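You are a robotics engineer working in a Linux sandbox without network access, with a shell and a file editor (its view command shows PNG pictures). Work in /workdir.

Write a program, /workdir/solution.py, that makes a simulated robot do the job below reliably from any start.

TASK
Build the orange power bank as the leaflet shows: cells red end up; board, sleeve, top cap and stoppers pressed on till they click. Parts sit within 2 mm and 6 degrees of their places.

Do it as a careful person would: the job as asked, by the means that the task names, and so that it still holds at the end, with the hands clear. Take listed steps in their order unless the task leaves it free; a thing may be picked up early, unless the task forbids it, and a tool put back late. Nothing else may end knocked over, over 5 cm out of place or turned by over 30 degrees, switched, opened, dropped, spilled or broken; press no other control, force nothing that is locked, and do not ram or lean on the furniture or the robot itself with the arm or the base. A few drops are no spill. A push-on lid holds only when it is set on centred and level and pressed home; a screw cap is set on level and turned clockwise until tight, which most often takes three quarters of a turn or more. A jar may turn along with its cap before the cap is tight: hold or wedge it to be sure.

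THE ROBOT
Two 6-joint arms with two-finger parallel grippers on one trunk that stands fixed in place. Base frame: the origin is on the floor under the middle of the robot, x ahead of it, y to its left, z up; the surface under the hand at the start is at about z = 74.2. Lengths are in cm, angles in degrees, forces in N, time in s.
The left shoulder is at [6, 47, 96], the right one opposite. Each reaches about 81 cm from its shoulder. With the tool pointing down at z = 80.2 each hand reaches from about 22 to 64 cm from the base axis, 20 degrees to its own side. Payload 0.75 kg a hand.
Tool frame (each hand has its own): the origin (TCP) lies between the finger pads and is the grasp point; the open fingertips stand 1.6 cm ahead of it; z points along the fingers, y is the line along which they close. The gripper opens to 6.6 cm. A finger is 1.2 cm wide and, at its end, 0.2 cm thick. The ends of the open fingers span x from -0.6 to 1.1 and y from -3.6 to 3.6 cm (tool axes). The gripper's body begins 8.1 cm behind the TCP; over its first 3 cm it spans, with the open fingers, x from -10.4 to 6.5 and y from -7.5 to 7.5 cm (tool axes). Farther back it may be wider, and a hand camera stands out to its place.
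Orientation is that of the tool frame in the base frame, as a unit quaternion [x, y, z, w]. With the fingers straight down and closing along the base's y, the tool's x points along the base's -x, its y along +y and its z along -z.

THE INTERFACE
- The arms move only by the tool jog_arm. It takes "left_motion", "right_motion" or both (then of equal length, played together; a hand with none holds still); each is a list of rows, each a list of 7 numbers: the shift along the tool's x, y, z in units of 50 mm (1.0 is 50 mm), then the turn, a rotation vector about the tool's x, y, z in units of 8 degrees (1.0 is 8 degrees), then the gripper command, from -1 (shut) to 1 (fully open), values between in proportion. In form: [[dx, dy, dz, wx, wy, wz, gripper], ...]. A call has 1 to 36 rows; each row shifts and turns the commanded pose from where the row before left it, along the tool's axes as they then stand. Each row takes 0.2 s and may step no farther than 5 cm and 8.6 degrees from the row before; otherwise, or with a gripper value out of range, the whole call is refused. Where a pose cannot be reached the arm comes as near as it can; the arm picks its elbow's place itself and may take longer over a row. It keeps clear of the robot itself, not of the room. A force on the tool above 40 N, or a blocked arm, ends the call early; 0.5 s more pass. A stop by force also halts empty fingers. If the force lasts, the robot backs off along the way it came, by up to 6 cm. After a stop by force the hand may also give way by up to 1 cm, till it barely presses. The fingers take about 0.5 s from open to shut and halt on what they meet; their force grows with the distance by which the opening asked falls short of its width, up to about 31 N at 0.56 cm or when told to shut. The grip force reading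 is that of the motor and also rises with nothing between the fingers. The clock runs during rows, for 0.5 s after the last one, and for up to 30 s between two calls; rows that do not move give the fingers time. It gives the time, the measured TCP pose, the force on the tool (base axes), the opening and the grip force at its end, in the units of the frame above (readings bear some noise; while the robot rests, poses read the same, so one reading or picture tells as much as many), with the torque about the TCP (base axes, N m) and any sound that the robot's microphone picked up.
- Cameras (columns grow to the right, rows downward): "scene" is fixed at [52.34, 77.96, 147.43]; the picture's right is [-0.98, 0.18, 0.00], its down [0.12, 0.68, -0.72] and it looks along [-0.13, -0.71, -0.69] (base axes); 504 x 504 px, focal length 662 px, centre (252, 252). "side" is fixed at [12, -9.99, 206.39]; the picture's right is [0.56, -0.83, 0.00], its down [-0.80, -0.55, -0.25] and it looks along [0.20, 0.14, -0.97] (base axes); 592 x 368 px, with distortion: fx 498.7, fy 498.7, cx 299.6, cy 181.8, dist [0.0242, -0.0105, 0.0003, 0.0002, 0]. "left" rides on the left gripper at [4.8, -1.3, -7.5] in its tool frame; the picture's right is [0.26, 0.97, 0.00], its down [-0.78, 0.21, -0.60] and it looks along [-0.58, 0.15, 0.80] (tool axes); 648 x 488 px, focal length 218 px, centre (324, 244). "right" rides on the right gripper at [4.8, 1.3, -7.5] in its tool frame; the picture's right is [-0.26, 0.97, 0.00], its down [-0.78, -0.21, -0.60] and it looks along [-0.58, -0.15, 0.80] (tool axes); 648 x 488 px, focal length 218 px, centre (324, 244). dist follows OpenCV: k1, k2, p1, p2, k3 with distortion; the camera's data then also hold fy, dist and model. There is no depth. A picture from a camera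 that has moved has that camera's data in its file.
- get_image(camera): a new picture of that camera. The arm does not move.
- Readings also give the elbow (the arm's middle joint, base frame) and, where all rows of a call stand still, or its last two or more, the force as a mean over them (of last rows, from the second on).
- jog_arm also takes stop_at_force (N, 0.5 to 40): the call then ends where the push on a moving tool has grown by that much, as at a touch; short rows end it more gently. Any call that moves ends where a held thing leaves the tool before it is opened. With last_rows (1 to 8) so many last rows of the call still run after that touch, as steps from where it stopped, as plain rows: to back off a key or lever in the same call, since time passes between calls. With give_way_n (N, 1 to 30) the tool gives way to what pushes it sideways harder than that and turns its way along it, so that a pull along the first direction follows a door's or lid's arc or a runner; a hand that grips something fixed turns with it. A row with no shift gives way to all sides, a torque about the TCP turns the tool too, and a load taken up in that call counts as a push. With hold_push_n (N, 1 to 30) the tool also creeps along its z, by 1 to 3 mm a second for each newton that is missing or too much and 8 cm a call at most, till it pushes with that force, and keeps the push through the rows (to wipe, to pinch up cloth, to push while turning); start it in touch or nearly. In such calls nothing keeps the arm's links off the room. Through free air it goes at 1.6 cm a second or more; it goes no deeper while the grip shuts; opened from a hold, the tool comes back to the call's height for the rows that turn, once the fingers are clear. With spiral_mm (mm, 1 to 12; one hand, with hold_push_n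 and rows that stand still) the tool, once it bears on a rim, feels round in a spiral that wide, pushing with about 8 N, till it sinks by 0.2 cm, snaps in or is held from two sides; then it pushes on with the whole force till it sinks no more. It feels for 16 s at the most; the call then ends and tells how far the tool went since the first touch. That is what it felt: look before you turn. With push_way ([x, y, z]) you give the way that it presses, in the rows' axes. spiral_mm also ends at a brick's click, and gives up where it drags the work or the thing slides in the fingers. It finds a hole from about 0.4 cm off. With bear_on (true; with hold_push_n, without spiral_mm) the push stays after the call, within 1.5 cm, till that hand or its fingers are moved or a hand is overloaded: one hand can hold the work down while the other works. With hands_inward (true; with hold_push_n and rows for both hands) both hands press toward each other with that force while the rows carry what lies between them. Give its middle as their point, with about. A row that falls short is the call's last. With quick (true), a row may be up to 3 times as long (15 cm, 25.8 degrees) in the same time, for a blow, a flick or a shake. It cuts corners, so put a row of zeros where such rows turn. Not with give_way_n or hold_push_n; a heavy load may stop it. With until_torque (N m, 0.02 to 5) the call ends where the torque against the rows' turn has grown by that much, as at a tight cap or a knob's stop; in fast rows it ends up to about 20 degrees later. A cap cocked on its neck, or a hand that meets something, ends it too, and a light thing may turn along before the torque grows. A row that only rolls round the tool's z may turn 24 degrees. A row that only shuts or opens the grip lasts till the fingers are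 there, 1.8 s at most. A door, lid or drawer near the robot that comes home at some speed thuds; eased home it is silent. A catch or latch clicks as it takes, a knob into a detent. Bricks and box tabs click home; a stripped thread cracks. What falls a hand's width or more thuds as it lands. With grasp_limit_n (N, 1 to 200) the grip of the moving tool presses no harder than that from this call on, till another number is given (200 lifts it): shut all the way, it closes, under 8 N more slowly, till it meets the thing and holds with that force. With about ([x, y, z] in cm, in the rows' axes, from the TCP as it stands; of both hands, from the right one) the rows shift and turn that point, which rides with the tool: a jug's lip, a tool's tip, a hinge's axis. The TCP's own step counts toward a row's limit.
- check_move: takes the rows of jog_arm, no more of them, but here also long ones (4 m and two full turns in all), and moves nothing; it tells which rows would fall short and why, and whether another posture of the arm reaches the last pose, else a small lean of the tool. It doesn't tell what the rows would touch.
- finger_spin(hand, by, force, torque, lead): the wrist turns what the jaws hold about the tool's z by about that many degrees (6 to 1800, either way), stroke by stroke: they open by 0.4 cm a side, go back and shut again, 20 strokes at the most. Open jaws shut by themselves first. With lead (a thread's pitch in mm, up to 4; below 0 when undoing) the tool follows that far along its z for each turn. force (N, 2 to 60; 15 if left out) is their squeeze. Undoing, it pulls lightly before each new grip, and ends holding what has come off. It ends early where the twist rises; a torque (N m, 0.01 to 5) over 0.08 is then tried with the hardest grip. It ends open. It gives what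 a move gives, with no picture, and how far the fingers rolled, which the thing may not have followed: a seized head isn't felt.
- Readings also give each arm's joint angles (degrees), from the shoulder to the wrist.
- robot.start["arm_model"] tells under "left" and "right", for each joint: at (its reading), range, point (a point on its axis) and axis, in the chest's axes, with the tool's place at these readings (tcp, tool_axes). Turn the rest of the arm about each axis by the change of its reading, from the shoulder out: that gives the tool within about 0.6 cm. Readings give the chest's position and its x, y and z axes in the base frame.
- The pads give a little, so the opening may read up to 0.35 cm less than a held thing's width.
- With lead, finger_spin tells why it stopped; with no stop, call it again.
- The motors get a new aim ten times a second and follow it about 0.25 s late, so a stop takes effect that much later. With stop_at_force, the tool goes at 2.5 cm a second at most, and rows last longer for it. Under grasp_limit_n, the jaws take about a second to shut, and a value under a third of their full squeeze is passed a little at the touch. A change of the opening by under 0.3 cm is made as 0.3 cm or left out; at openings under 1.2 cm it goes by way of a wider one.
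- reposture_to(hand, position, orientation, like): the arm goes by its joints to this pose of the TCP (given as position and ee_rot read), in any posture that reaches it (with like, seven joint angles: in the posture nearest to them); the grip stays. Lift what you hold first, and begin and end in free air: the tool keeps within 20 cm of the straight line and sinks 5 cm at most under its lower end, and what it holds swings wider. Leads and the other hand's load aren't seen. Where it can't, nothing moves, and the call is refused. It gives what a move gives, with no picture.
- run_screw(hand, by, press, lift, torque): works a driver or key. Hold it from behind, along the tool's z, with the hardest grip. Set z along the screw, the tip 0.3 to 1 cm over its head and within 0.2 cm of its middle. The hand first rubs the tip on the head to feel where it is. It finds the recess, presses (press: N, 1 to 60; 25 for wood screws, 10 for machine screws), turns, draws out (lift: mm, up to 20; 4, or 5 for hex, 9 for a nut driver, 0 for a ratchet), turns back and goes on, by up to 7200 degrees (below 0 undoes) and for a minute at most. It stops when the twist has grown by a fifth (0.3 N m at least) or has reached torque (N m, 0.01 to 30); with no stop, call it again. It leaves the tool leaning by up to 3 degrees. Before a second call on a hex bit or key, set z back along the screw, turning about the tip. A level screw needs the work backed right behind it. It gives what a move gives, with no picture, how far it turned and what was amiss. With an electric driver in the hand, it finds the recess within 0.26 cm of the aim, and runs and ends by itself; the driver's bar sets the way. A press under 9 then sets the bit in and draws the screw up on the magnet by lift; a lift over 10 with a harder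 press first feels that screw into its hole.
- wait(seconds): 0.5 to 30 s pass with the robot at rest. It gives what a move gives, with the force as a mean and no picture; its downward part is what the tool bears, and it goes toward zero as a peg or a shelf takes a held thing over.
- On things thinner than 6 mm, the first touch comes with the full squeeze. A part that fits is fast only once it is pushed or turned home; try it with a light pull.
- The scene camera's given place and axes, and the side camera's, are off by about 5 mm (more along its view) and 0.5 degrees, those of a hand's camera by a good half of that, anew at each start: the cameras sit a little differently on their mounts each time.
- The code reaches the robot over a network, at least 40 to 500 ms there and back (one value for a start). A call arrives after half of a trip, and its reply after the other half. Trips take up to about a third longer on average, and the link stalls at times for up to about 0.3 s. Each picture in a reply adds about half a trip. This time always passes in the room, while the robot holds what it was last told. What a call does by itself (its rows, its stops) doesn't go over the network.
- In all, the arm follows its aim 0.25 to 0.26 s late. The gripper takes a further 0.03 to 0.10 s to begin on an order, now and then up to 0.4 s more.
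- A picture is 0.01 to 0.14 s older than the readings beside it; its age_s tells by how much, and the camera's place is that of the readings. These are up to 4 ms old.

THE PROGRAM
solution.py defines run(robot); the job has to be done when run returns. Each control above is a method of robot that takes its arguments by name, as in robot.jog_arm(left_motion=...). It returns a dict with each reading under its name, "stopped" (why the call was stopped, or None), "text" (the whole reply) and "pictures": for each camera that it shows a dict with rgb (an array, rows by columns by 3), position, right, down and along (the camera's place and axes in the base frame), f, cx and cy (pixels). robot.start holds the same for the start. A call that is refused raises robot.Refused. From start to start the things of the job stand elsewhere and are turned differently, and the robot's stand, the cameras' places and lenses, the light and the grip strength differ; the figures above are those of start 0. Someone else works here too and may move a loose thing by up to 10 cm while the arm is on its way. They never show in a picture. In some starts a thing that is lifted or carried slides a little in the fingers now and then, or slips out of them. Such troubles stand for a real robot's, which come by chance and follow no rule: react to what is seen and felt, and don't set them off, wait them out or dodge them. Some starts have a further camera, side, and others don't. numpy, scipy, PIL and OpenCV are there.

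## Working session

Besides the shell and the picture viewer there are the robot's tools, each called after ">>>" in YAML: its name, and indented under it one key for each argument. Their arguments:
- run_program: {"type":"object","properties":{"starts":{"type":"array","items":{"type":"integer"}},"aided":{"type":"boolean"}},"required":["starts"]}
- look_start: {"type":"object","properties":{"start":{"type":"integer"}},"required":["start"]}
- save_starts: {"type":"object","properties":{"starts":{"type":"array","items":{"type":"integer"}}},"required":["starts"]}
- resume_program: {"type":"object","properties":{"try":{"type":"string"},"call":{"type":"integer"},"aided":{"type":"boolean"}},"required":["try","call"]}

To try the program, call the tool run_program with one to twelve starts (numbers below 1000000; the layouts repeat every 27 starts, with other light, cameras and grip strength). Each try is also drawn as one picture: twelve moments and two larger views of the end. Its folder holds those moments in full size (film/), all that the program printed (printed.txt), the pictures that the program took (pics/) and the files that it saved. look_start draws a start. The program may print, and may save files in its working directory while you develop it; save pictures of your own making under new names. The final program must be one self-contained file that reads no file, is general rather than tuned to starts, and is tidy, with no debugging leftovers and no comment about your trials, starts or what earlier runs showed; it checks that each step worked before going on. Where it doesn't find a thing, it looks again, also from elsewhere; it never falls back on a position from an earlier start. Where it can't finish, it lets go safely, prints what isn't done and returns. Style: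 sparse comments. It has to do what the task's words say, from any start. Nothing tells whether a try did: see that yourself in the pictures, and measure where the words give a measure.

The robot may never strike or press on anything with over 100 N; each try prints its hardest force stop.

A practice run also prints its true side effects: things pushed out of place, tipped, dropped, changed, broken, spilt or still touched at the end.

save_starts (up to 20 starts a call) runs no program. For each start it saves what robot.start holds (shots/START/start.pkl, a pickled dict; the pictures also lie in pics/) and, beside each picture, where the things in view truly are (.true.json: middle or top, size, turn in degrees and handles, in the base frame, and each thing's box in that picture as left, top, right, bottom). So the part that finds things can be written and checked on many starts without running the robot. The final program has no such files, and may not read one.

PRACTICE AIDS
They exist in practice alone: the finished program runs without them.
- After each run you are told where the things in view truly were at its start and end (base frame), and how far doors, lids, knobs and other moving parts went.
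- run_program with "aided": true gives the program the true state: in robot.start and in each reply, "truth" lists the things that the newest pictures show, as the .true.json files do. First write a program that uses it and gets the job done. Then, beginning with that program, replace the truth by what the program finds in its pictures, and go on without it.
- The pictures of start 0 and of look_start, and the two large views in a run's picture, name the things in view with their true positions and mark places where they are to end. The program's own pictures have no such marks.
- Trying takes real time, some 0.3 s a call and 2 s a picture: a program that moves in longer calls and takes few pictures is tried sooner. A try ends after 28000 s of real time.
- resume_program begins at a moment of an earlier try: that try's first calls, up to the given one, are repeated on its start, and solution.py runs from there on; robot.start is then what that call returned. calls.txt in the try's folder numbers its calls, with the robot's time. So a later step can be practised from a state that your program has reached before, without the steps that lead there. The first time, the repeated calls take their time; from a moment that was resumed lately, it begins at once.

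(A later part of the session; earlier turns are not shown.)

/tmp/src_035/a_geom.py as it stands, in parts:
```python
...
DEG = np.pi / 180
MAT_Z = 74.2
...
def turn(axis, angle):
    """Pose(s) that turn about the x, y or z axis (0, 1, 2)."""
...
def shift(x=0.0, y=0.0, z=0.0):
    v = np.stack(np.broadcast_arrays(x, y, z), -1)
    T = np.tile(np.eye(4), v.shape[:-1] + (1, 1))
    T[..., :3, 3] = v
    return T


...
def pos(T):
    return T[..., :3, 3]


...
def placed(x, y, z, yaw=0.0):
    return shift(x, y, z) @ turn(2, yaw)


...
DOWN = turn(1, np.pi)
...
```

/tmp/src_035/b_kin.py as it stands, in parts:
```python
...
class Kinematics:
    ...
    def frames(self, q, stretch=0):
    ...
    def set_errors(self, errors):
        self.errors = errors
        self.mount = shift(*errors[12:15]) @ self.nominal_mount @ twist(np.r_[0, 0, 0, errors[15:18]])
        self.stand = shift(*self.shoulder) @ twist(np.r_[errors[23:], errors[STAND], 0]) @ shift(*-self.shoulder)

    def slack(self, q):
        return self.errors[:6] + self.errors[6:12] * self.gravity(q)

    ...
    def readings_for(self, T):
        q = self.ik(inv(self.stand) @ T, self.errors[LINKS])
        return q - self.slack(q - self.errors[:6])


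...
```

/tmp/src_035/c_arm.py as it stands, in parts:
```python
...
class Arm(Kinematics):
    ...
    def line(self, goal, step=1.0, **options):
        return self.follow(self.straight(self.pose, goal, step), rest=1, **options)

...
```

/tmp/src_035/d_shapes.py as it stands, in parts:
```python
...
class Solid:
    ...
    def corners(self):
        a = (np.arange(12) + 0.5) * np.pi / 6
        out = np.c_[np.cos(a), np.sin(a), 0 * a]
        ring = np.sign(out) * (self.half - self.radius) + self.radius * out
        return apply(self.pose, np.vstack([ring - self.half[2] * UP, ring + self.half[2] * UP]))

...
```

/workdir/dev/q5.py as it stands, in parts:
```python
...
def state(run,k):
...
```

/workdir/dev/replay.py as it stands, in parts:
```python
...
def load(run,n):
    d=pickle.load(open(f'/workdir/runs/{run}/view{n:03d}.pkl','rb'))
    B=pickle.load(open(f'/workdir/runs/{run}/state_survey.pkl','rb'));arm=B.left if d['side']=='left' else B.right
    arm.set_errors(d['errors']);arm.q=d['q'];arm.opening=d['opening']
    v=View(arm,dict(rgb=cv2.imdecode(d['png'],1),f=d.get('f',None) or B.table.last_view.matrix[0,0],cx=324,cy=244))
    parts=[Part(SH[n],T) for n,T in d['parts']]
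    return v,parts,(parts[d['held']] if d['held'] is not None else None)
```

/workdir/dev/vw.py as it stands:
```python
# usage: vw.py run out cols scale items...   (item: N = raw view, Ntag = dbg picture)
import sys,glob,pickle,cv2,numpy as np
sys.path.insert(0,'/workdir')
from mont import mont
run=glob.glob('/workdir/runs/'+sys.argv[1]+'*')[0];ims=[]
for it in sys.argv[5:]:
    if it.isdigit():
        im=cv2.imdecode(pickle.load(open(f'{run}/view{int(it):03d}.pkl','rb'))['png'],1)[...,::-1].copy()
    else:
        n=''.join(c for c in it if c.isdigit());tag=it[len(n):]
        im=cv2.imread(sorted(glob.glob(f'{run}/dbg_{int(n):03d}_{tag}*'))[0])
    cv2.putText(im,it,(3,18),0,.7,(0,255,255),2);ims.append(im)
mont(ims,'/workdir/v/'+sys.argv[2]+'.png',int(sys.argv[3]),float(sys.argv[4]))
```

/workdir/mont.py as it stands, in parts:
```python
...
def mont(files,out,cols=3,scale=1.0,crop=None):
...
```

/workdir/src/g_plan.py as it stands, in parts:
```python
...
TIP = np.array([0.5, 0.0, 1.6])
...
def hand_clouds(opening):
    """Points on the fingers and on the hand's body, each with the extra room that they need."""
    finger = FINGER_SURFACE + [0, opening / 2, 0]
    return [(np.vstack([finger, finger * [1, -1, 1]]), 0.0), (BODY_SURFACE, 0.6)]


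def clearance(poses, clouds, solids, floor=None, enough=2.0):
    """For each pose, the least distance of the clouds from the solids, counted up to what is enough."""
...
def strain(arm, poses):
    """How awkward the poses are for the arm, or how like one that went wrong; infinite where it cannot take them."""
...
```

```bash
cd /workdir; ./sm 036 | cut -c1-140
```

```text
--- runs/036_start156
72:== restage carrier left 8.7 [47.38 6.89 74.2 ] -> [39.2 13.1 74.2] [0. 0. 1.] lean 6 skew 0
162:== cell 6 6.3 [46.9 -5.58 74.2 ] lean 24 1.8 0.0
167: TEXT stopped in row 6 (left hand): the held thing left the tool
168:!! cell 6 the arm was stopped on its way
185:== restage cell left 45.2 [46.44 -1.45 75.15] -> [30.08 31.29 75.1 ] [0. 1. 0.] lean 30 skew 20
227:== restage board left 12.1 [57.74 4.76 74.16] -> [33.2 29.6 74.2] [0. 0. 1.] lean 24 skew 0
252:== restage sleeve left 18.3 [59.97 36.6 76.81] -> [30.2 35.6 74.2] [0. 0. 1.] lean 32 skew 0
259: TEXT stopped in row 1 (left hand): the force on the tool passed its limit at 40 N (the readings are from after the stop)
261:== sleeve 3.6 [30.07 35.38 74.33] lean 0 5.2 0.0
349:== stopper 1 4.1 [37.14 5.58 74.25] lean 12 1.8 0.0
379:!! stopper 2 the stopper cannot be reached
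383:!! stopper 2 the stopper cannot be reached
387:!! stopper 2 the stopper cannot be reached
391:!! stopper 2 the stopper cannot be reached
395:!! stopper 2 the stopper cannot be reached
399:!! stopper 2 the stopper cannot be reached
403:!! stopper 2 the stopper cannot be reached
--- runs/036_start157
36:== restage carrier left 8.0 [45.67 8.27 74.2 ] -> [40.1 35.9 74.2] [0. 0. 1.] lean 6 skew 0
145:== restage frame right 44.6 [60.52 -3.2 74.2 ] -> [37.1 -3.1 74.2] [0. 0. 1.] lean 42 skew 30
147:== restage frame right 41.1 [60.52 -3.2 74.2 ] -> [37.1 -3.1 74.2] [0. 0. 1.] lean 36 skew 30
151:!! contact frame the fingers missed the frame
161:!! contact frame the frame cannot be reached
170:!! contact frame the frame cannot be reached
172:!! contact frame the way is out of reach
174:!! contact frame the way is out of reach
176:!! contact frame the way is out of reach
178:!! contact frame the way is out of reach
180:!! contact frame the way is out of reach
--- runs/036_start158
35:== restage carrier left 14.3 [41.48 16.82 74.21] -> [52.85 39.05 74.2 ] [0. 0. 1.] lean 0 skew 0
143:== contact frame 3.0 [36.8 4.18 74.18] lean 0 4.7 0.0
145:!! contact frame the frame is not where it was
174:== contact frame 4.6 [41.25 -2.98 74.16] lean 12 4.7 0.0
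188:== restage board left 10.8 [53.42 -1.7 74.21] -> [39.35 12.05 74.2 ] [0. 0. 1.] lean 36 skew 0
213:== restage sleeve left 13.4 [58.22 8.98 76.82] -> [40.85 12.05 74.2 ] [0. 0. 1.] lean 45 skew 0
--- runs/036_start159
35:== restage carrier left 11.1 [51.34 22.39 74.2 ] -> [33.8 28.55 74.2 ] [0. 0. 1.] lean 6 skew 0
180:== restage sleeve left 42.9 [47.9 -0.52 76.81] -> [39.03 12.87 76.8 ] [0. 1. 0.] lean 32 skew -20
188:== restage sleeve left 12.9 [39.03 12.75 76.84] -> [42.8 15.05 74.2 ] [0. 0. 1.] lean 32 skew 0
196:== sleeve 3.6 [42.86 15.22 74.29] lean 0 5.2 0.0
201: TEXT stopped in row 6 (left hand): the held thing left the tool
202:!! sleeve the arm was stopped on its way
227:== restage sleeve left 34.7 [44.89 19.84 77.98] -> [46.48 20.32 76.8 ] [0. 1. 0.] lean 37 skew 0
235:== restage sleeve left 12.5 [46.41 20.26 76.86] -> [44.3 16.55 74.2 ] [0. 0. 1.] lean 45 skew 0
--- runs/036_start160
36:== restage carrier left 16.0 [42.86 9.18 74.2 ] -> [24.8 5.9 74.2] [0. 0. 1.] lean 6 skew 0
158:== restage board left 5.8 [40.97 -6.01 74.2 ] -> [39.8 13.4 74.2] [0. 0. 1.] lean 12 skew 0
183:== restage sleeve left 14.7 [59.05 13.3 76.81] -> [41.3 11.9 74.2] [0. 0. 1.] lean 45 skew 0
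259:== restage stopper right 20.9 [27.56 1.18 74.18] -> [39.8 1.4 74.2] [0. 0. 1.] lean 24 skew 0
261:== restage stopper right 21.2 [27.56 1.18 74.18] -> [39.8 1.4 74.2] [0. 0. 1.] lean 24 skew 0
--- runs/036_start161
35:== restage carrier left 13.8 [48.33 1.77 74.2 ] -> [27.05 6.65 74.2 ] [0. 0. 1.] lean 12 skew 0
157:== restage board right 19.8 [56.94 -3.27 74.21] -> [40.55 -0.85 74.2 ] [0. 0. 1.] lean 24 skew 0
159:== restage board right 19.3 [56.94 -3.27 74.21] -> [40.55 -0.85 74.2 ] [0. 0. 1.] lean 24 skew 0
184:== restage sleeve right 25.0 [43.16 17.3 76.83] -> [42.05 6.65 74.2 ] [0. 0. 1.] lean 38 skew 0
242:== stopper 2 3.5 [52.53 11.75 74.23] lean 6 1.8 0.0
268: TEXT heard: snap | stopped in row 1 (left hand): the force on the tool passed its limit at 40 N (the readings are from after 
--- runs/036_start163
36:== restage carrier left 10.7 [38.43 13.66 74.21] -> [32.45 25.85 74.2 ] [0. 0. 1.] lean 12 skew 0
174:== restage sleeve left 12.7 [57.4 15.61 76.82] -> [41.45 12.35 74.2 ] [0. 0. 1.] lean 45 skew 0
220:== stopper 1 4.6 [52.97 5.73 74.19] lean 12 1.0 0.0
238:!! stopper 2 the stopper cannot be reached
242:== restage stopper left 18.6 [37.12 33.2 74.2 ] -> [38.45 10.85 74.2 ] [0. 0. 1.] lean 6 skew 30
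246:!! stopper 2 the fingers missed the stopper
275:== restage stopper left 35.1 [37.13 33.18 74.22] -> [38.45 10.85 74.2 ] [0. 0. 1.] lean 12 skew 30
--- runs/036_start164
37:== restage carrier left 15.1 [50.03 19.55 74.21] -> [29.75 11.75 74.2 ] [0. 0. 1.] lean 0 skew 0
127:== restage cell left 12.4 [49.33 47.17 75.1 ] -> [50.75 19.25 74.2 ] [0. 0. 1.] lean 36 skew 0
128: TEXT the left forearm leant on something, up to 9 N
136:== cell 6 4.4 [50.81 19.37 74.21] lean 12 1.8 0.0
186:== restage sleeve left 15.5 [58.22 1.63 76.81] -> [46.25 10.25 74.2 ] [0. 0. 1.] lean 45 skew 0
--- runs/036_start166
35:== restage carrier right 21.8 [55.21 -2.21 74.2 ] -> [26.45 6.95 74.2 ] [0. 0. 1.] lean 24 skew 0
38:== restage carrier right 20.9 [55.21 -2.21 74.2 ] -> [26.45 6.95 74.2 ] [0. 0. 1.] lean 18 skew 0
177:== restage sleeve left 45.4 [62.33 18.97 76.82] -> [37.68 12.27 76.8 ] [0. 1. 0.] lean 32 skew 20
179:!! sleeve the sleeve is not where it was
187:== restage sleeve left 45.8 [62.85 26.03 76.91] -> [37.68 12.27 76.8 ] [0. 1. 0.] lean 32 skew 20
--- runs/036_start169
67:== restage carrier left 11.0 [33.06 33.37 74.21] -> [32.9 27.2 74.2] [0. 0. 1.] lean 6 skew 0
205:== restage sleeve left 13.4 [48.14 -2.49 76.8 ] -> [40.4 12.2 74.2] [0. 0. 1.] lean 45 skew 0
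246:== stopper 1 3.4 [46.83 6. 74.23] lean 6 1.0 0.0
270:!! stopper 2 the stopper cannot be reached
274:!! stopper 2 the stopper cannot be reached
278:!! stopper 2 the stopper cannot be reached
282:!! stopper 2 the stopper cannot be reached
286:!! stopper 2 the stopper cannot be reached
290:!! stopper 2 the stopper cannot be reached
294:!! stopper 2 the stopper cannot be reached
298:!! stopper 2 the stopper cannot be reached
--- runs/036_start170
37:== restage carrier left 7.5 [50.86 9.01 74.21] -> [37.1 24.8 74.2] [0. 0. 1.] lean 6 skew 0
146:== restage frame left 7.7 [39.96 8.24 74.19] -> [46.1 11.3 74.2] [0. 0. 1.] lean 6 skew 0
185:== restage sleeve right 25.6 [56.62 -0.53 76.81] -> [35.6 -0.7 74.2] [0. 0. 1.] lean 32 skew 0
187:== restage sleeve right 25.7 [56.62 -0.53 76.81] -> [35.6 -0.7 74.2] [0. 0. 1.] lean 32 skew 0
189:!! sleeve the sleeve is not where it was
197:== restage sleeve right 55.7 [66.32 -1.62 76.84] -> [50.45 -0.7 76.8 ] [0. 1. 0.] lean 32 skew -10
205:!! sleeve the sleeve is not where it was
219:== restage sleeve left 41.2 [34.91 -0.58 83.14] -> [49.78 15.07 76.8 ] [ 0. -1. 0.] lean 50 skew 0
227:== restage sleeve left 15.3 [49.8 15.03 76.85] -> [47.6 11.3 74.2] [0. 0. 1.] lean 38 skew 0
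437:== sleeve 4.2 [37.69 24.64 74.79] lean 0 5.2 0.0
459:!! sleeve the sleeve is not seen in its seat
```

```bash
cd /workdir; W=170 ./lg 036_start157 "== restage frame" 45 | grep -v hint; ls runs/036_start157 | grep dbg | tail -5; tail -32 runs/036_start157/calls.txt | cut -c1-150
```

```text
== restage frame right 44.6 [60.52 -3.2  74.2 ] -> [37.1 -3.1 74.2] [0. 0. 1.] lean 42 skew 30
   right (array([0.31, 0.79]), 585) [ 0.93  0.42 -0.36  0.58  0.72 -2.75  0.   -0.39  0.41 -0.09 -0.86  0.   -1.12 -1.07  1.57  0.05  0.36 -0.02 -1.02  0.32 -0.38  0.39 -
== restage frame right 41.1 [60.52 -3.2  74.2 ] -> [37.1 -3.1 74.2] [0. 0. 1.] lean 36 skew 30
  see frame #73 [0.04 0.02 0.01] [ 0.4 -0.2  0. ] 0.86 215
  grip [0.06 0.04 0.12] [ 0.    0.17 -0.14] 0.0 23.5
!!  contact frame the fingers missed the frame
   at call 302
!!  contact frame the frame cannot be reached
   at call 312
!!  contact frame the frame cannot be reached
   at call 323
!!  contact frame the way is out of reach
   at call 323
!!  contact frame the way is out of reach
   at call 323
!!  contact frame the way is out of reach
   at call 323
!!  contact frame the way is out of reach
   at call 323
!!  contact frame the way is out of reach
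   at call 323
dbg_057_placed.jpg
dbg_057_stack.jpg
dbg_058_placed.jpg
dbg_058_stack.jpg
dbg_073_see.jpg
292 614.8 s jog_arm
293 615.2 s get_image
294 617.5 s jog_arm
295 618.8 s jog_arm
296 620.1 s jog_arm
297 621.4 s jog_arm
298 622.7 s jog_arm
299 624.0 s jog_arm
300 625.7 s jog_arm
301 627.4 s jog_arm
302 629.5 s jog_arm
303 631.4 s jog_arm
304 632.7 s jog_arm
305 639.9 s jog_arm
306 640.3 s get_image
307 645.9 s jog_arm
308 646.3 s get_image
309 649.3 s jog_arm
310 649.7 s get_image
311 655.5 s jog_arm
312 655.9 s get_image
313 660.4 s jog_arm
314 661.7 s jog_arm
315 670.1 s jog_arm
316 671.5 s jog_arm
317 671.9 s get_image
318 676.5 s jog_arm
319 676.9 s get_image
320 682.1 s jog_arm
321 682.5 s get_image
322 686.1 s jog_arm
323 686.4 s get_image
```

```bash
cd /workdir; W=130 ./lg 036_start170 "== restage frame" 140 | grep -vE "hint|push " | head -100
```

```text
== restage frame left 7.7 [39.96  8.24 74.19] -> [46.1 11.3 74.2] [0. 0. 1.] lean 6 skew 0
  see frame #59 [-0.    0.01 -0.  ] [ 0.6 -0.4  0.1] 0.68 192
  grip [-0.06  0.04 -0.07] [ 0.05 -0.19 -0.08] 4.6 33.2
  held frame #60 [ 0.01 -0.01 -0.04] [-0.2  0.  -0.3] 0.60 172
  put (array([46.1, 11.3, 74.2]), array([0., 0., 1.]))
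  held frame #61 [-0.01  0.01 -0.04] [1.6 0.1 0.1] 0.77 171
  see frame #62 [-0.13  0.17 -0.02] [ 0.4  0.3 -0.2] 0.86 192
== contact frame 2.8 [46.04 11.51 74.18] lean 6 4.7 0.0
  see frame #63 [-0.04 -0.    0.  ] [0.2 0.  0.1] 0.90 205
  grip [0.05 0.03 0.07] [0.13 0.06 0.15] 4.6 32.6
  held frame #64 [ 0.03 -0.03  0.11] [-0.4 -0.7 -0.2] 0.71 182
  held frame #65 [ 0.01  0.   -0.01] [ 0.3  0.2 -0. ] 0.74 182
  stack stack #65 [ 0.02 -0.06 -0.02] [0. 0. 0.] 0.65 442
  above [-0.03  0.05  0.04]
  enter [ 0.13 -0.05  0.08] [-6.1  3.8  1.2]
  lower [-0.14  0.05  0.04] [-2.1  1.5  8.2]
  held frame #66 [ 0.06  0.02 -0.01] [-0.1  0.4  0.1] 0.77 183
  seen [ 0.21 -0.01  0.03  0.31  0.72  0.19]
  placed frame #67 [0.01 0.04 0.01] [ 0.   0.  -0.6] 0.85 205
#### done 8 call 276 t 558.9
== board 2.6 [36.6  -0.34 74.9 ] lean 0 4.7 0.0
  see board #68 [-0.    0.04 -0.  ] [ 0.2 -0.5  0.2] 0.92 132
  grip [ 0.07 -0.06  0.02] [-0.17  0.32  0.14] 4.53 32.8
  held board #69 [ 0.01 -0.   -0.05] [ 0.3  0.8 -0.1] 0.89 76
  held board #70 [ 0.02 -0.02 -0.04] [-0.   0.3 -0.2] 0.89 76
  stack stack #70 [ 0.04 -0.01 -0.01] [ 0.  0. -0.] 0.85 192
  above [-0.03  0.03 -0.03]
  enter [ 0.14 -0.08  0.21] [-6.5  4.9  4. ]
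  lower [ 0.14 -0.14  0.09] [ 1.1 -1.1  9.9]
  held board #71 [-0.    0.01  0.02] [ 0.3  0.2 -0. ] 0.86 76
  seen [ 0.16 -0.09  0.11  0.32  0.32 -0.18]
   TEXT heard: snap
  placed board #72 [ 0.03 -0.05  0.  ] [-0.  -0.  -0.2] 0.94 132
#### done 9 call 303 t 597.6
== restage sleeve right 25.6 [56.62 -0.53 76.81] -> [35.6 -0.7 74.2] [0. 0. 1.] lean 32 skew 0
   right (array([0.33, 0.82]), 712) [-0.13  0.26 -0.44 -0.75  0.53 -1.85  0.   -0.14  0.13  0.19  0.25 -0.    0.64 -0.99  0.94  0.
== restage sleeve right 25.7 [56.62 -0.53 76.81] -> [35.6 -0.7 74.2] [0. 0. 1.] lean 32 skew 0
  see sleeve #87 [-1.31 -1.14 -0.  ] [ -0.   0. -18.] 0.04 45
!!  sleeve the sleeve is not where it was
   at call 337
== restage sleeve right 55.7 [66.32 -1.62 76.84] -> [50.45 -0.7  76.8 ] [0. 1. 0.] lean 32 skew -10
  see sleeve #92 [ 0.01 -0.03  0.02] [-0.  -0.1 -0.3] 0.92 74
  grip [ 0.04 -0.03  0.01] [0.15 0.21 0.16] 0.12 33.1
  held sleeve #93 [ 0.05  0.02 -0.02] [-0.6  0.7 -0.2] 0.85 39
  put (array([35.6, -0.7, 74.2]), array([0., 0., 1.]))
  held sleeve #94 [ 0.08 -0.    0.06] [ 0.3 -1.8  0.3] 0.82 52
  see sleeve #95 [-1.41 -0.22  0.01] [0.9 0.  8.9] 0.38 67
!!  sleeve the sleeve is not where it was
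   at call 371
== restage sleeve left 41.2 [34.91 -0.58 83.14] -> [49.78 15.07 76.8 ] [ 0. -1.  0.] lean 50 skew 0
  see sleeve #100 [0.03 0.04 0.08] [-0.2  0.2  0.2] 0.96 93
  grip [ 0.03 -0.04 -0.01] [ 0.18 -0.14 -0.48] 0.12 33.3
  held sleeve #101 [-0.02  0.04 -0.01] [-0.   1.   0.6] 0.89 47
  put (array([49.78, 15.07, 76.8 ]), array([ 0., -1.,  0.]))
  held sleeve #102 [-0.   -0.01  0.09] [-0.3  0.2 -0.3] 0.88 65
  see sleeve #103 [-0.09 -0.02  0.05] [-0.1 -0.2 -0.2] 0.95 95
== restage sleeve left 15.3 [49.8  15.03 76.85] -> [47.6 11.3 74.2] [0. 0. 1.] lean 38 skew 0
  see sleeve #104 [0.06 0.06 0.04] [0.2 0.1 0.1] 0.97 98
  grip [-0.   -0.08  0.02] [0.14 0.25 0.1 ] 0.12 33.0
  held sleeve #105 [-0.07 -0.07  0.02] [-0.2 -0.2  0.1] 0.95 48
  put (array([47.6, 11.3, 74.2]), array([0., 0., 1.]))
  held sleeve #106 [-0.   -0.01 -0.01] [-0.2  0.1  0. ] 0.96 49
  see sleeve #107 [-0.03  0.03 -0.01] [ 0.3 -0.3 -0.5] 0.98 103
== sleeve 3.8 [47.55 11.39 74.19] lean 0 5.2 0.0
  see sleeve #108 [0.06 0.02 0.11] [0.  0.  0.1] 0.94 119
  grip [-0.05  0.01  0.08] [-0.01  0.1   0.12] 5.11 33.0
  held sleeve #109 [-0.01  0.03 -0.15] [-0.   0.1 -0.2] 0.97 107
  held sleeve #110 [-0. -0. -0.] [-0.1  0.   0. ] 0.96 107
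  stack stack #110 [0.02 0.03 0.01] [ 0.  -0.   0.3] 0.83 266
  above [ 0.    0.04 -0.04]
  enter [-0.01  0.01  0.01] [-5.4  3.7  1.3]
  lower [ 0.05 -0.    0.06] [-1.1  0.2  9.3]
  held sleeve #111 [-0.04  0.02  0.06] [0.5 0.5 0.3] 0.94 70
  seen [-0.02  0.07  0.13  0.81  0.94  0.23]
  placed sleeve #112 [0.07 0.07 0.03] [ 0.5 -0.   0.1] 0.88 80
  pushed -0.02 [-2.   1.8 -2.2] False
  placed sleeve #113 [0.01 0.07 0.09] [0.4 0.3 0.1] 0.97 68
  pushed -0.01 [-0.7  0.2  1.3] False
  placed sleeve #114 [0.05 0.03 0.09] [-0.1  0.1 -0.2] 0.97 81
== sleeve 4.1 [37.82 24.36 74.79] lean 0 5.2 0.0
  see sleeve #115 [-0.   -0.01  0.  ] [0.2 0.  0. ] 0.97 78
  grip [ 0.07 -0.06  0.05] [-0.06  0.31 -0.01] 5.11 33.1
  held sleeve #116 [ 0.01  0.02 -0.04] [0.4 0.  0.3] 0.93 70
  held sleeve #117 [-0.   -0.   -0.01] [ 0.  -0.1 -0.1] 0.94 117
  stack stack #117 [-0.   -0.01  0.01] [ 0. -0.  0.] 0.83 257
  above [ 0.01 -0.04 -0.03]
  enter [-0.06  0.09 -0.03] [-5.5  3.7 -1.5]
  lower [-0.15  0.13  0.07] [ 1.1 -0.7  5.5]
  held sleeve #118 [0.05 0.   0.01] [ 0.1 -0.8  0.1] 0.94 76
  seen [-0.06  0.1   0.07  0.56  0.05  0.21]
  placed sleeve #119 [-0.04  0.11  0.03] [0.4 0.2 0.1] 0.96 71
  pushed 0.00 [ 0.3 -0.4  0.7] False
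  placed sleeve #120 [-0.05  0.07  0.09] [-0.2 -0.   0.1] 0.97 68
  pushed -0.01 [-1.1 -0.6 -0.2] False
  placed sleeve #121 [-0.1  0.1  0. ] [-0.1  0.1  0.1] 0.96 72
== sleeve 4.2 [37.67 24.42 74.7 ] lean 0 5.2 0.0
  see sleeve #122 [ 0.02 -0.03  0.06] [0.4 0.  0.1] 0.97 77
  grip [-0.04 -0.   -0.  ] [ 0.08  0.19 -0.07] 5.11 32.4
  held sleeve #123 [ 0.01 -0.02 -0.02] [-0.3 -0.1  0.1] 0.93 82
  held sleeve #124 [-0.    0.01 -0.01] [ 0.1 -0.  -0. ] 0.95 119
```

```bash
cd /workdir; W=130 ./lg 036_start170 "see sleeve #95" 16 ; python dev/vw.py 036_start170 out 4 0.7 94 95 95see 96 97 98 100see 112placed
```

```text
  see sleeve #95 [-1.41 -0.22  0.01] [0.9 0.  8.9] 0.38 67
!!  sleeve the sleeve is not where it was
   at call 371
     hint sleeve [35.22 -0.41 78.87] [ 0.01 -0.03  1.  ] 0.35 487
     hint sleeve [35.92  0.93 77.9 ] [-1.  0.  0.] 0.12 356
     hint sleeve [35.25 -0.41 78.8 ] [ 0.   -0.06  1.  ] 0.43 488
     hint sleeve [36.41  0.33 77.7 ] [-0.04  1.    0.01] 0.19 359
     hint sleeve [59.   17.78 78.55] [-0. -0.  1.] 0.11 108
     hint sleeve [63.66 21.09 77.7 ] [-1.  0.  0.] 0.13 111
     hint sleeve [37.5  24.3  78.55] [-0.  0.  1.] 0.09 131
     hint sleeve [35.48 -0.35 78.83] [-0.   -0.14 -0.99] 0.88 473
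== restage sleeve left 41.2 [34.91 -0.58 83.14] -> [49.78 15.07 76.8 ] [ 0. -1.  0.] lean 50 skew 0
  see sleeve #100 [0.03 0.04 0.08] [-0.2  0.2  0.2] 0.96 93
  grip [ 0.03 -0.04 -0.01] [ 0.18 -0.14 -0.48] 0.12 33.3
  held sleeve #101 [-0.02  0.04 -0.01] [-0.   1.   0.6] 0.89 47
  put (array([49.78, 15.07, 76.8 ]), array([ 0., -1.,  0.]))
```

View /workdir/v/out.png

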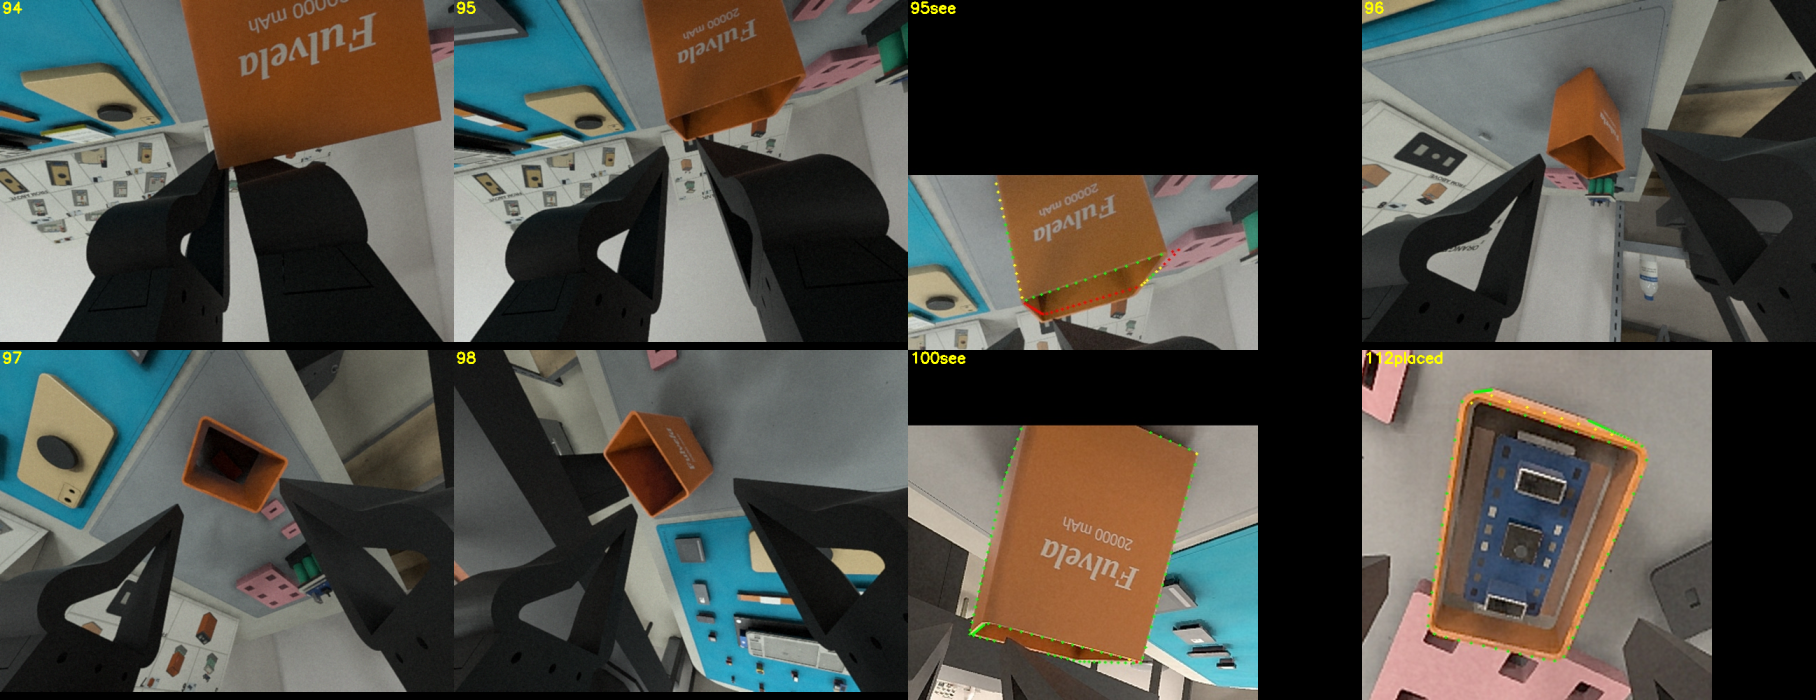

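```bash
cd /workdir; python dev/vw.py 036_start170 out 3 1.0 68 97 101; cd dev; cat > q21.py <<'E'
from q5 import *
H,tb=state('036_start157',73)
print(H.links,H.hand,H.crank/DEG,H.limits.T/DEG)
H.set_errors(H.errors*0)
for lean in (0,15,30,36,42,48,54,60):
    r=np.arange(50,85,.25);out=[]
    for flip in (0,np.pi):
        P=placed(H.shoulder[0]+r*np.cos(.7),H.shoulder[1]+r*np.sin(.7),MAT_Z+.4,.7+0*r)@turn(1,-lean*DEG)@turn(2,flip)@DOWN@shift(*-TIP)
        s=strain(H,P);ok=np.isfinite(s);q=H.readings_for(P)
        out+=[r[ok].max() if ok.any() else 0,r[np.isfinite(q).all(1)].max(),clearance(P[:1],hand_clouds(3),[],MAT_Z)[0]]
    print(lean,np.round(out,1))
E
python q21.py
```

```text
[30.59 29.99] 19.983007781612855 11.232864579433524 [[-175. -104.    2. -175. -105. -175.]
 [ 175.   70.  178.  175.  126.  175.]]
0 [58.2 60.   0.4  0.  61.   0.4]
15 [63.8 65.5  0.3  0.  66.5  0.2]
30 [68.2 70.8  0.1  0.  71.5  0.1]
36 [69.8 72.5  0.1  0.  73.5  0. ]
42 [71.  74.2  0.   0.  75.  -0.5]
48 [ 0.  75.8 -0.   0.  76.5 -2. ]
54 [ 0.  77.  -1.1  0.  77.5 -3.5]
60 [ 0.  78.  -2.2  0.  78.5 -5. ]
```

View /workdir/v/out.png

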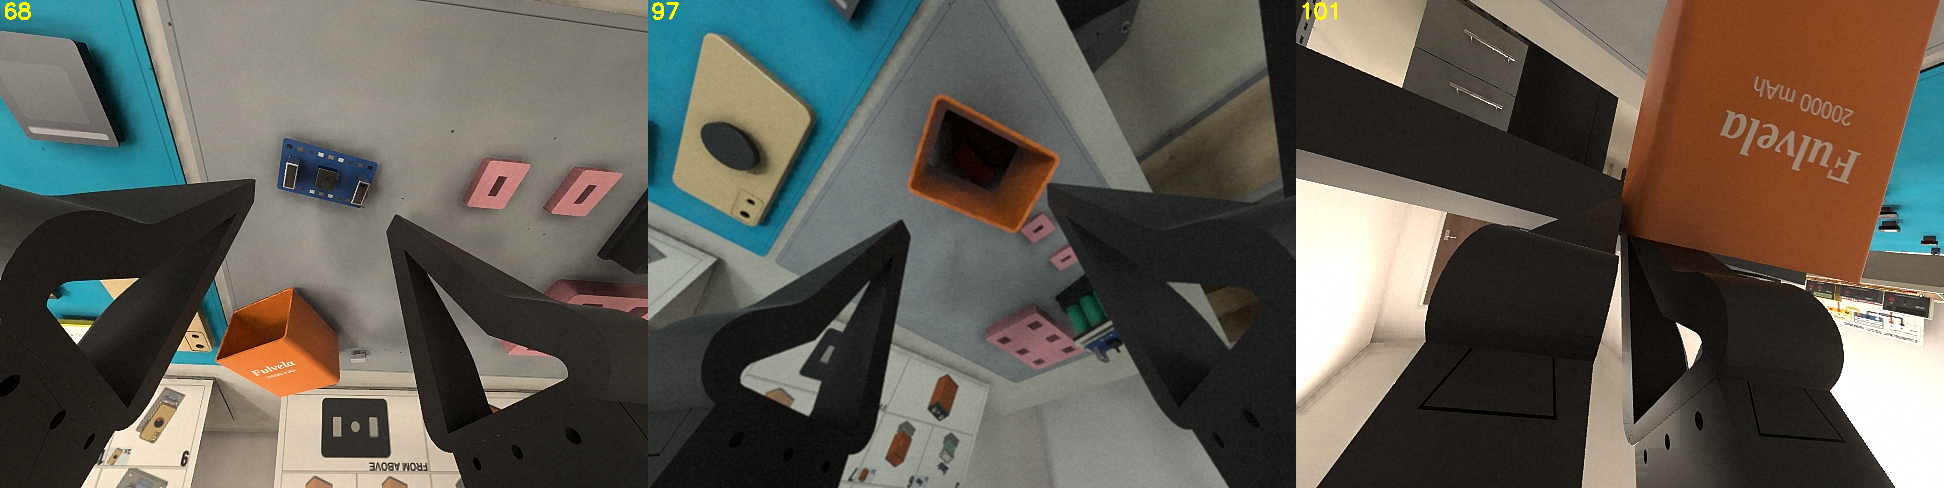

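```bash
cd /workdir; W=200 ./lg 036_start164 "== restage cell" 9; W=150 ./lg 036_start156 "== restage sleeve" 10;  W=150 ./lg 036_start161 "== stopper 2" 30 | tail -22; grep -l "leant" runs/03*/log.txt; python dev/vw.py 036_start164 out 3 1.0 $(grep -A1 "== restage cell" runs/036_start164/log.txt | grep -o "#[0-9]*" | tr -d '#') 54 56; ls runs/036_start164/film
```

```text
== restage cell left 12.4 [49.33 47.17 75.1 ] -> [50.75 19.25 74.2 ] [0. 0. 1.] lean 36 skew 0
   TEXT the left forearm leant on something, up to 9 N
  see cell #53 [0.02 0.12 0.01] [-0.2  0.   0.5] 0.84 105
  grip [ 0.02 -0.02  0.07] [-0.13  0.12 -0.31] 1.69 33.1
  held cell #54 [ 0.02 -0.05 -0.  ] [-0.3  0.   0.3] 0.88 72
  put (array([50.75, 19.25, 74.2 ]), array([0., 0., 1.]))
  held cell #55 [-0.    0.01  0.  ] [-0.3 -0.1  0. ] 0.90 72
  see cell #56 [-0.02  0.03  0.01] [-0.1 -0.   0. ] 0.88 105
== cell 6 4.4 [50.81 19.37 74.21] lean 12 1.8 0.0
== restage sleeve left 18.3 [59.97 36.6  76.81] -> [30.2 35.6 74.2] [0. 0. 1.] lean 32 skew 0
  see sleeve #92 [ 0.03 -0.04  0.06] [-0.   0.   0.1] 0.94 73
  grip [0.04 0.03 0.01] [ 0.24 -0.19  0.05] 0.14 33.1
  held sleeve #93 [0.21 0.03 0.02] [ 0.  -0.3 -0.5] 0.99 50
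  put (array([30.2, 35.6, 74.2]), array([0., 0., 1.]))
  held sleeve #94 [-0.06 -0.08  0.01] [ 0.1  0.3 -0.1] 0.59 50
   TEXT stopped in row 1 (left hand): the force on the tool passed its limit at 40 N (the readings are from after the stop)
  see sleeve #95 [-0.18  0.03  0.13] [-0.6  0.6  1.3] 0.90 76
== sleeve 3.6 [30.07 35.38 74.33] lean 0 5.2 0.0
  see sleeve #96 [-0.02  0.03  0.01] [ 0.7 -0.3  0.2] 0.91 122
  held stopper #107 [ 0.01 -0.02  0.02] [-1.1 -0.7 -0. ] 0.85 25
  seen [ 0.01 -0.03  0.15 -0.76 -0.7   0.08]
   push 6 [ 1.  -3.2 13.1] [-0.04  0.02 -0.05] 0.40 False
   push 12 [-0.1  0.6 16.4] [-0.05  0.04 -0.06] 0.39 False
   push 18 [-0.5  0.4 21. ] [-0.02  0.06 -0.07] 0.38 False
   push 24 [-0.4 -1.1 28.9] [-0.02  0.11 -0.11] 0.34 False
  stack stack #108 [ 0.01 -0.01 -0.  ] [ 0.   0.  -0.5] 0.84 136
  placed stopper #110 [-0.02  0.02  0.19] [-0.7 -1.1  2.8] 0.89 160
   push 6 [-0.1  1.6 14. ] [-0.02 -0.01 -0.06] 0.46 False
   push 12 [-0.5 -0.1 17.4] [-0.02 -0.   -0.07] 0.45 False
   push 18 [ 2.2 -4.  29. ] [-0.04  0.03 -0.09] 0.42 False
  pushed 0.24 [ 1.2 -1.   2. ] False
  stack stack #111 [ 0.01  0.03 -0.  ] [ 0.  -0.  -0.1] 0.94 107
  placed stopper #113 [-0.01 -0.06  0.17] [ 0.1 -0.6  2.9] 0.83 143
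   push 6 [ 0.8 -2.3 16.8] [ 0.04 -0.04 -0.06] 0.46 False
   push 12 [-1.7  2.  20.5] [ 0.02 -0.03 -0.09] 0.43 False
   push 18 [ 0.8 -0.9 28.3] [ 0.02 -0.02 -0.1 ] 0.42 False
   TEXT heard: snap | stopped in row 1 (left hand): the force on the tool passed its limit at 40 N (the readings are from after the stop)
  pushed 0.16 [ 0.3 -1.7  0.4] True
  stack stack #114 [ 0.04 -0.09 -0.01] [-0.  0. -0.] 0.93 107
  placed stopper #114 [-0.01 -0.04  0.  ] [ 0.  -0.   1.9] 0.84 50
#### done 13 call 520 t 937.9
runs/031_start137/log.txt
runs/036_start164/log.txt
00_0s.png
01_26s.png
02_86s.png
03_123s.png
04_164s.png
05_212s.png
06_260s.png
07_322s.png
08_398s.png
09_491s.png
10_609s.png
11_720s.png
```

View /workdir/runs/036_start164/film.png

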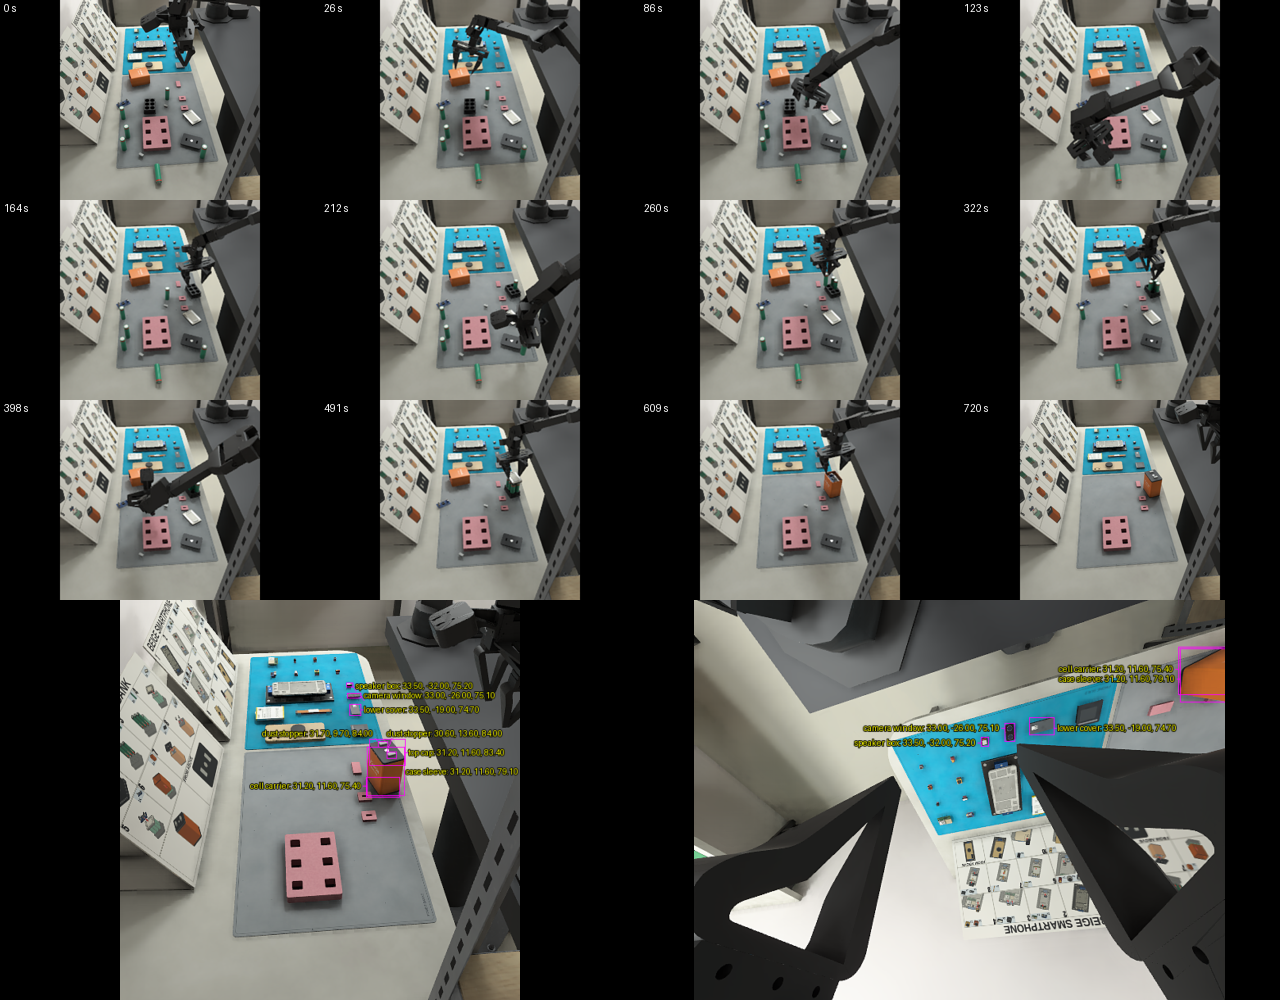

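```bash
cd /workdir/dev; grep -B1 -A1 leant ../runs/031_start137/log.txt | cut -c1-150; cat > q22.py <<'E'
from q5 import *
for run,ks in (('036_start164',(52,53,54,55)),):
  for k in ks:
    H,tb=state(run,k)
    F=H.frames(H.q+H.slack(H.q))
    print(k,H.q/DEG,'elbow',pos(F[2]),'wrist',pos(F[4]),'tool',pos(F[5]))
print(tb.mat,tb.room[-1].corners.min(0),tb.room[-1].corners.max(0))
E
python q22.py; ls ../runs/036_start164/pics | head -5; cd ..; python dev/vw.py 036_start164 out 3 1.0 53 54 55
```

```text
  held cell #67 [-0.    0.02  0.03] [ 0.1 -0.  -0. ] 0.62 63
   TEXT the left forearm leant on something, up to 6 N
  see cell #68 [-0.   -0.04  0.03] [0.3 0.2 0. ] 0.67 106
--
   at call 256
   TEXT the left forearm leant on something, up to 9 N
     there? sleeve [58.29  1.6  76.81] 0.00 0
--
   at call 262
   TEXT the left forearm leant on something, up to 7 N
     there? sleeve [58.29  1.6  76.81] 0.00 0
--
   at call 268
   TEXT the left forearm leant on something, up to 12 N
   TEXT the left forearm leant on something, up to 5 N
     there? sleeve [58.29  1.6  76.81] 0.00 0
52 [ 55.7   27.97  89.48  -2.79  61.21 -16.6 ] elbow [ 16.83  31.16 119.82] wrist [ 31.9    9.1  106.17] tool [32.05  9.04 86.2 ]
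53 [-25.42  43.1   85.71  30.63  71.1   51.32] elbow [ 28.33  57.64 113.98] wrist [49.56 67.75 95.35] tool [49.35 56.11 79.11]
54 [-23.43  42.29  88.81  32.39  68.31  51.11] elbow [ 28.45  56.75 114.33] wrist [49.32 65.82 94.77] tool [49.23 54.09 78.6 ]
55 [  14.02   40.21   92.9    66.59   55.8  -120.49] elbow [ 29.1   41.25 115.21] wrist [50.49 35.93 94.86] tool [50.49 19.77 83.12]
[44.75 22.25] [-23.25  63.25  74.2 ] [ 36.75 103.25 164.2 ]
000_left.json
000_left.png
000_right.json
000_right.png
000_scene.json
```

>>> look_start:
  start: 164

```text
t: 0.0
left_position: [40.33, 29.9, 106.17]
left_ee_rot: [0.001, 1.0, 0.004, -0.007]
left_force: [0.6, -0.4, 1.7]
left_ft_torque: [0.02, 0.01, 0.0]
left_opening: 6.6
left_gripper_force: 0.1
left_joint angles: [26.5, 5.3, 0.0, 83.2, 0.1, 92.5, 26.3]
left_elbow: [13.81, 43.11, 125.3]
right_position: [35.22, -0.58, 95.41]
right_ee_rot: [-0.002, 1.0, -0.008, -0.004]
right_force: [0.9, -0.9, -0.3]
right_ft_torque: [0.0, -0.01, 0.0]
right_opening: 6.6
right_gripper_force: 0.1
right_joint angles: [57.8, 44.5, 0.0, 41.4, 0.0, 95.1, 57.6]
right_elbow: [19.41, -25.58, 113.2]
chest position: [-0.01, 0.0, 96.0]
chest axes: [[1.0, -0.0002, 0.0], [0.0002, 1.0, 0.0], [0.0, 0.0, 1.0]]
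pictures: runs/037_start164/pics/000_scene.png, runs/037_start164/pics/000_right.png, runs/037_start164/pics/000_left.png, runs/037_start164/pics/000_side.png
```

```bash
cd /workdir; python - <<'E'
import cv2,json,numpy as np
from mont import mont
ims=[]
for n in ('scene','side','left'):
    im=cv2.imread(f'runs/036_start164/pics/000_{n}.png');J=json.load(open(f'runs/036_start164/pics/000_{n}.json'))
    R=np.array([J['right'],J['down'],J['along']]);p=np.array(J['position'])
    def P(x):
        c=R@(np.array(x)-p);return (int(J['cx']+J['f']*c[0]/c[2]),int(J['cy']+J['f']*c[1]/c[2])) if c[2]>1 else None
    im=cv2.resize(im,None,fx=1.5,fy=1.5)
    def L(a,b,c):
        a,b=P(a),P(b)
        if a and b: cv2.line(im,tuple(int(1.5*v) for v in a),tuple(int(1.5*v) for v in b),c,1)
    L([36.75,63.25,74.2],[36.75,63.25,130],(0,255,255));L([36.75,63.25,74.2],[10,63.25,74.2],(0,255,255));L([36.75,63.25,74.2],[36.75,90,74.2],(0,255,255))
    L([28.33,57.64,113.98],[49.56,67.75,95.35],(0,0,255));L([28.33,57.64,113.98],[6,47,96],(0,0,255))
    ims.append(im)
mont(ims,'v/out.png',3,.8)
E
```

```text
(no output)
```

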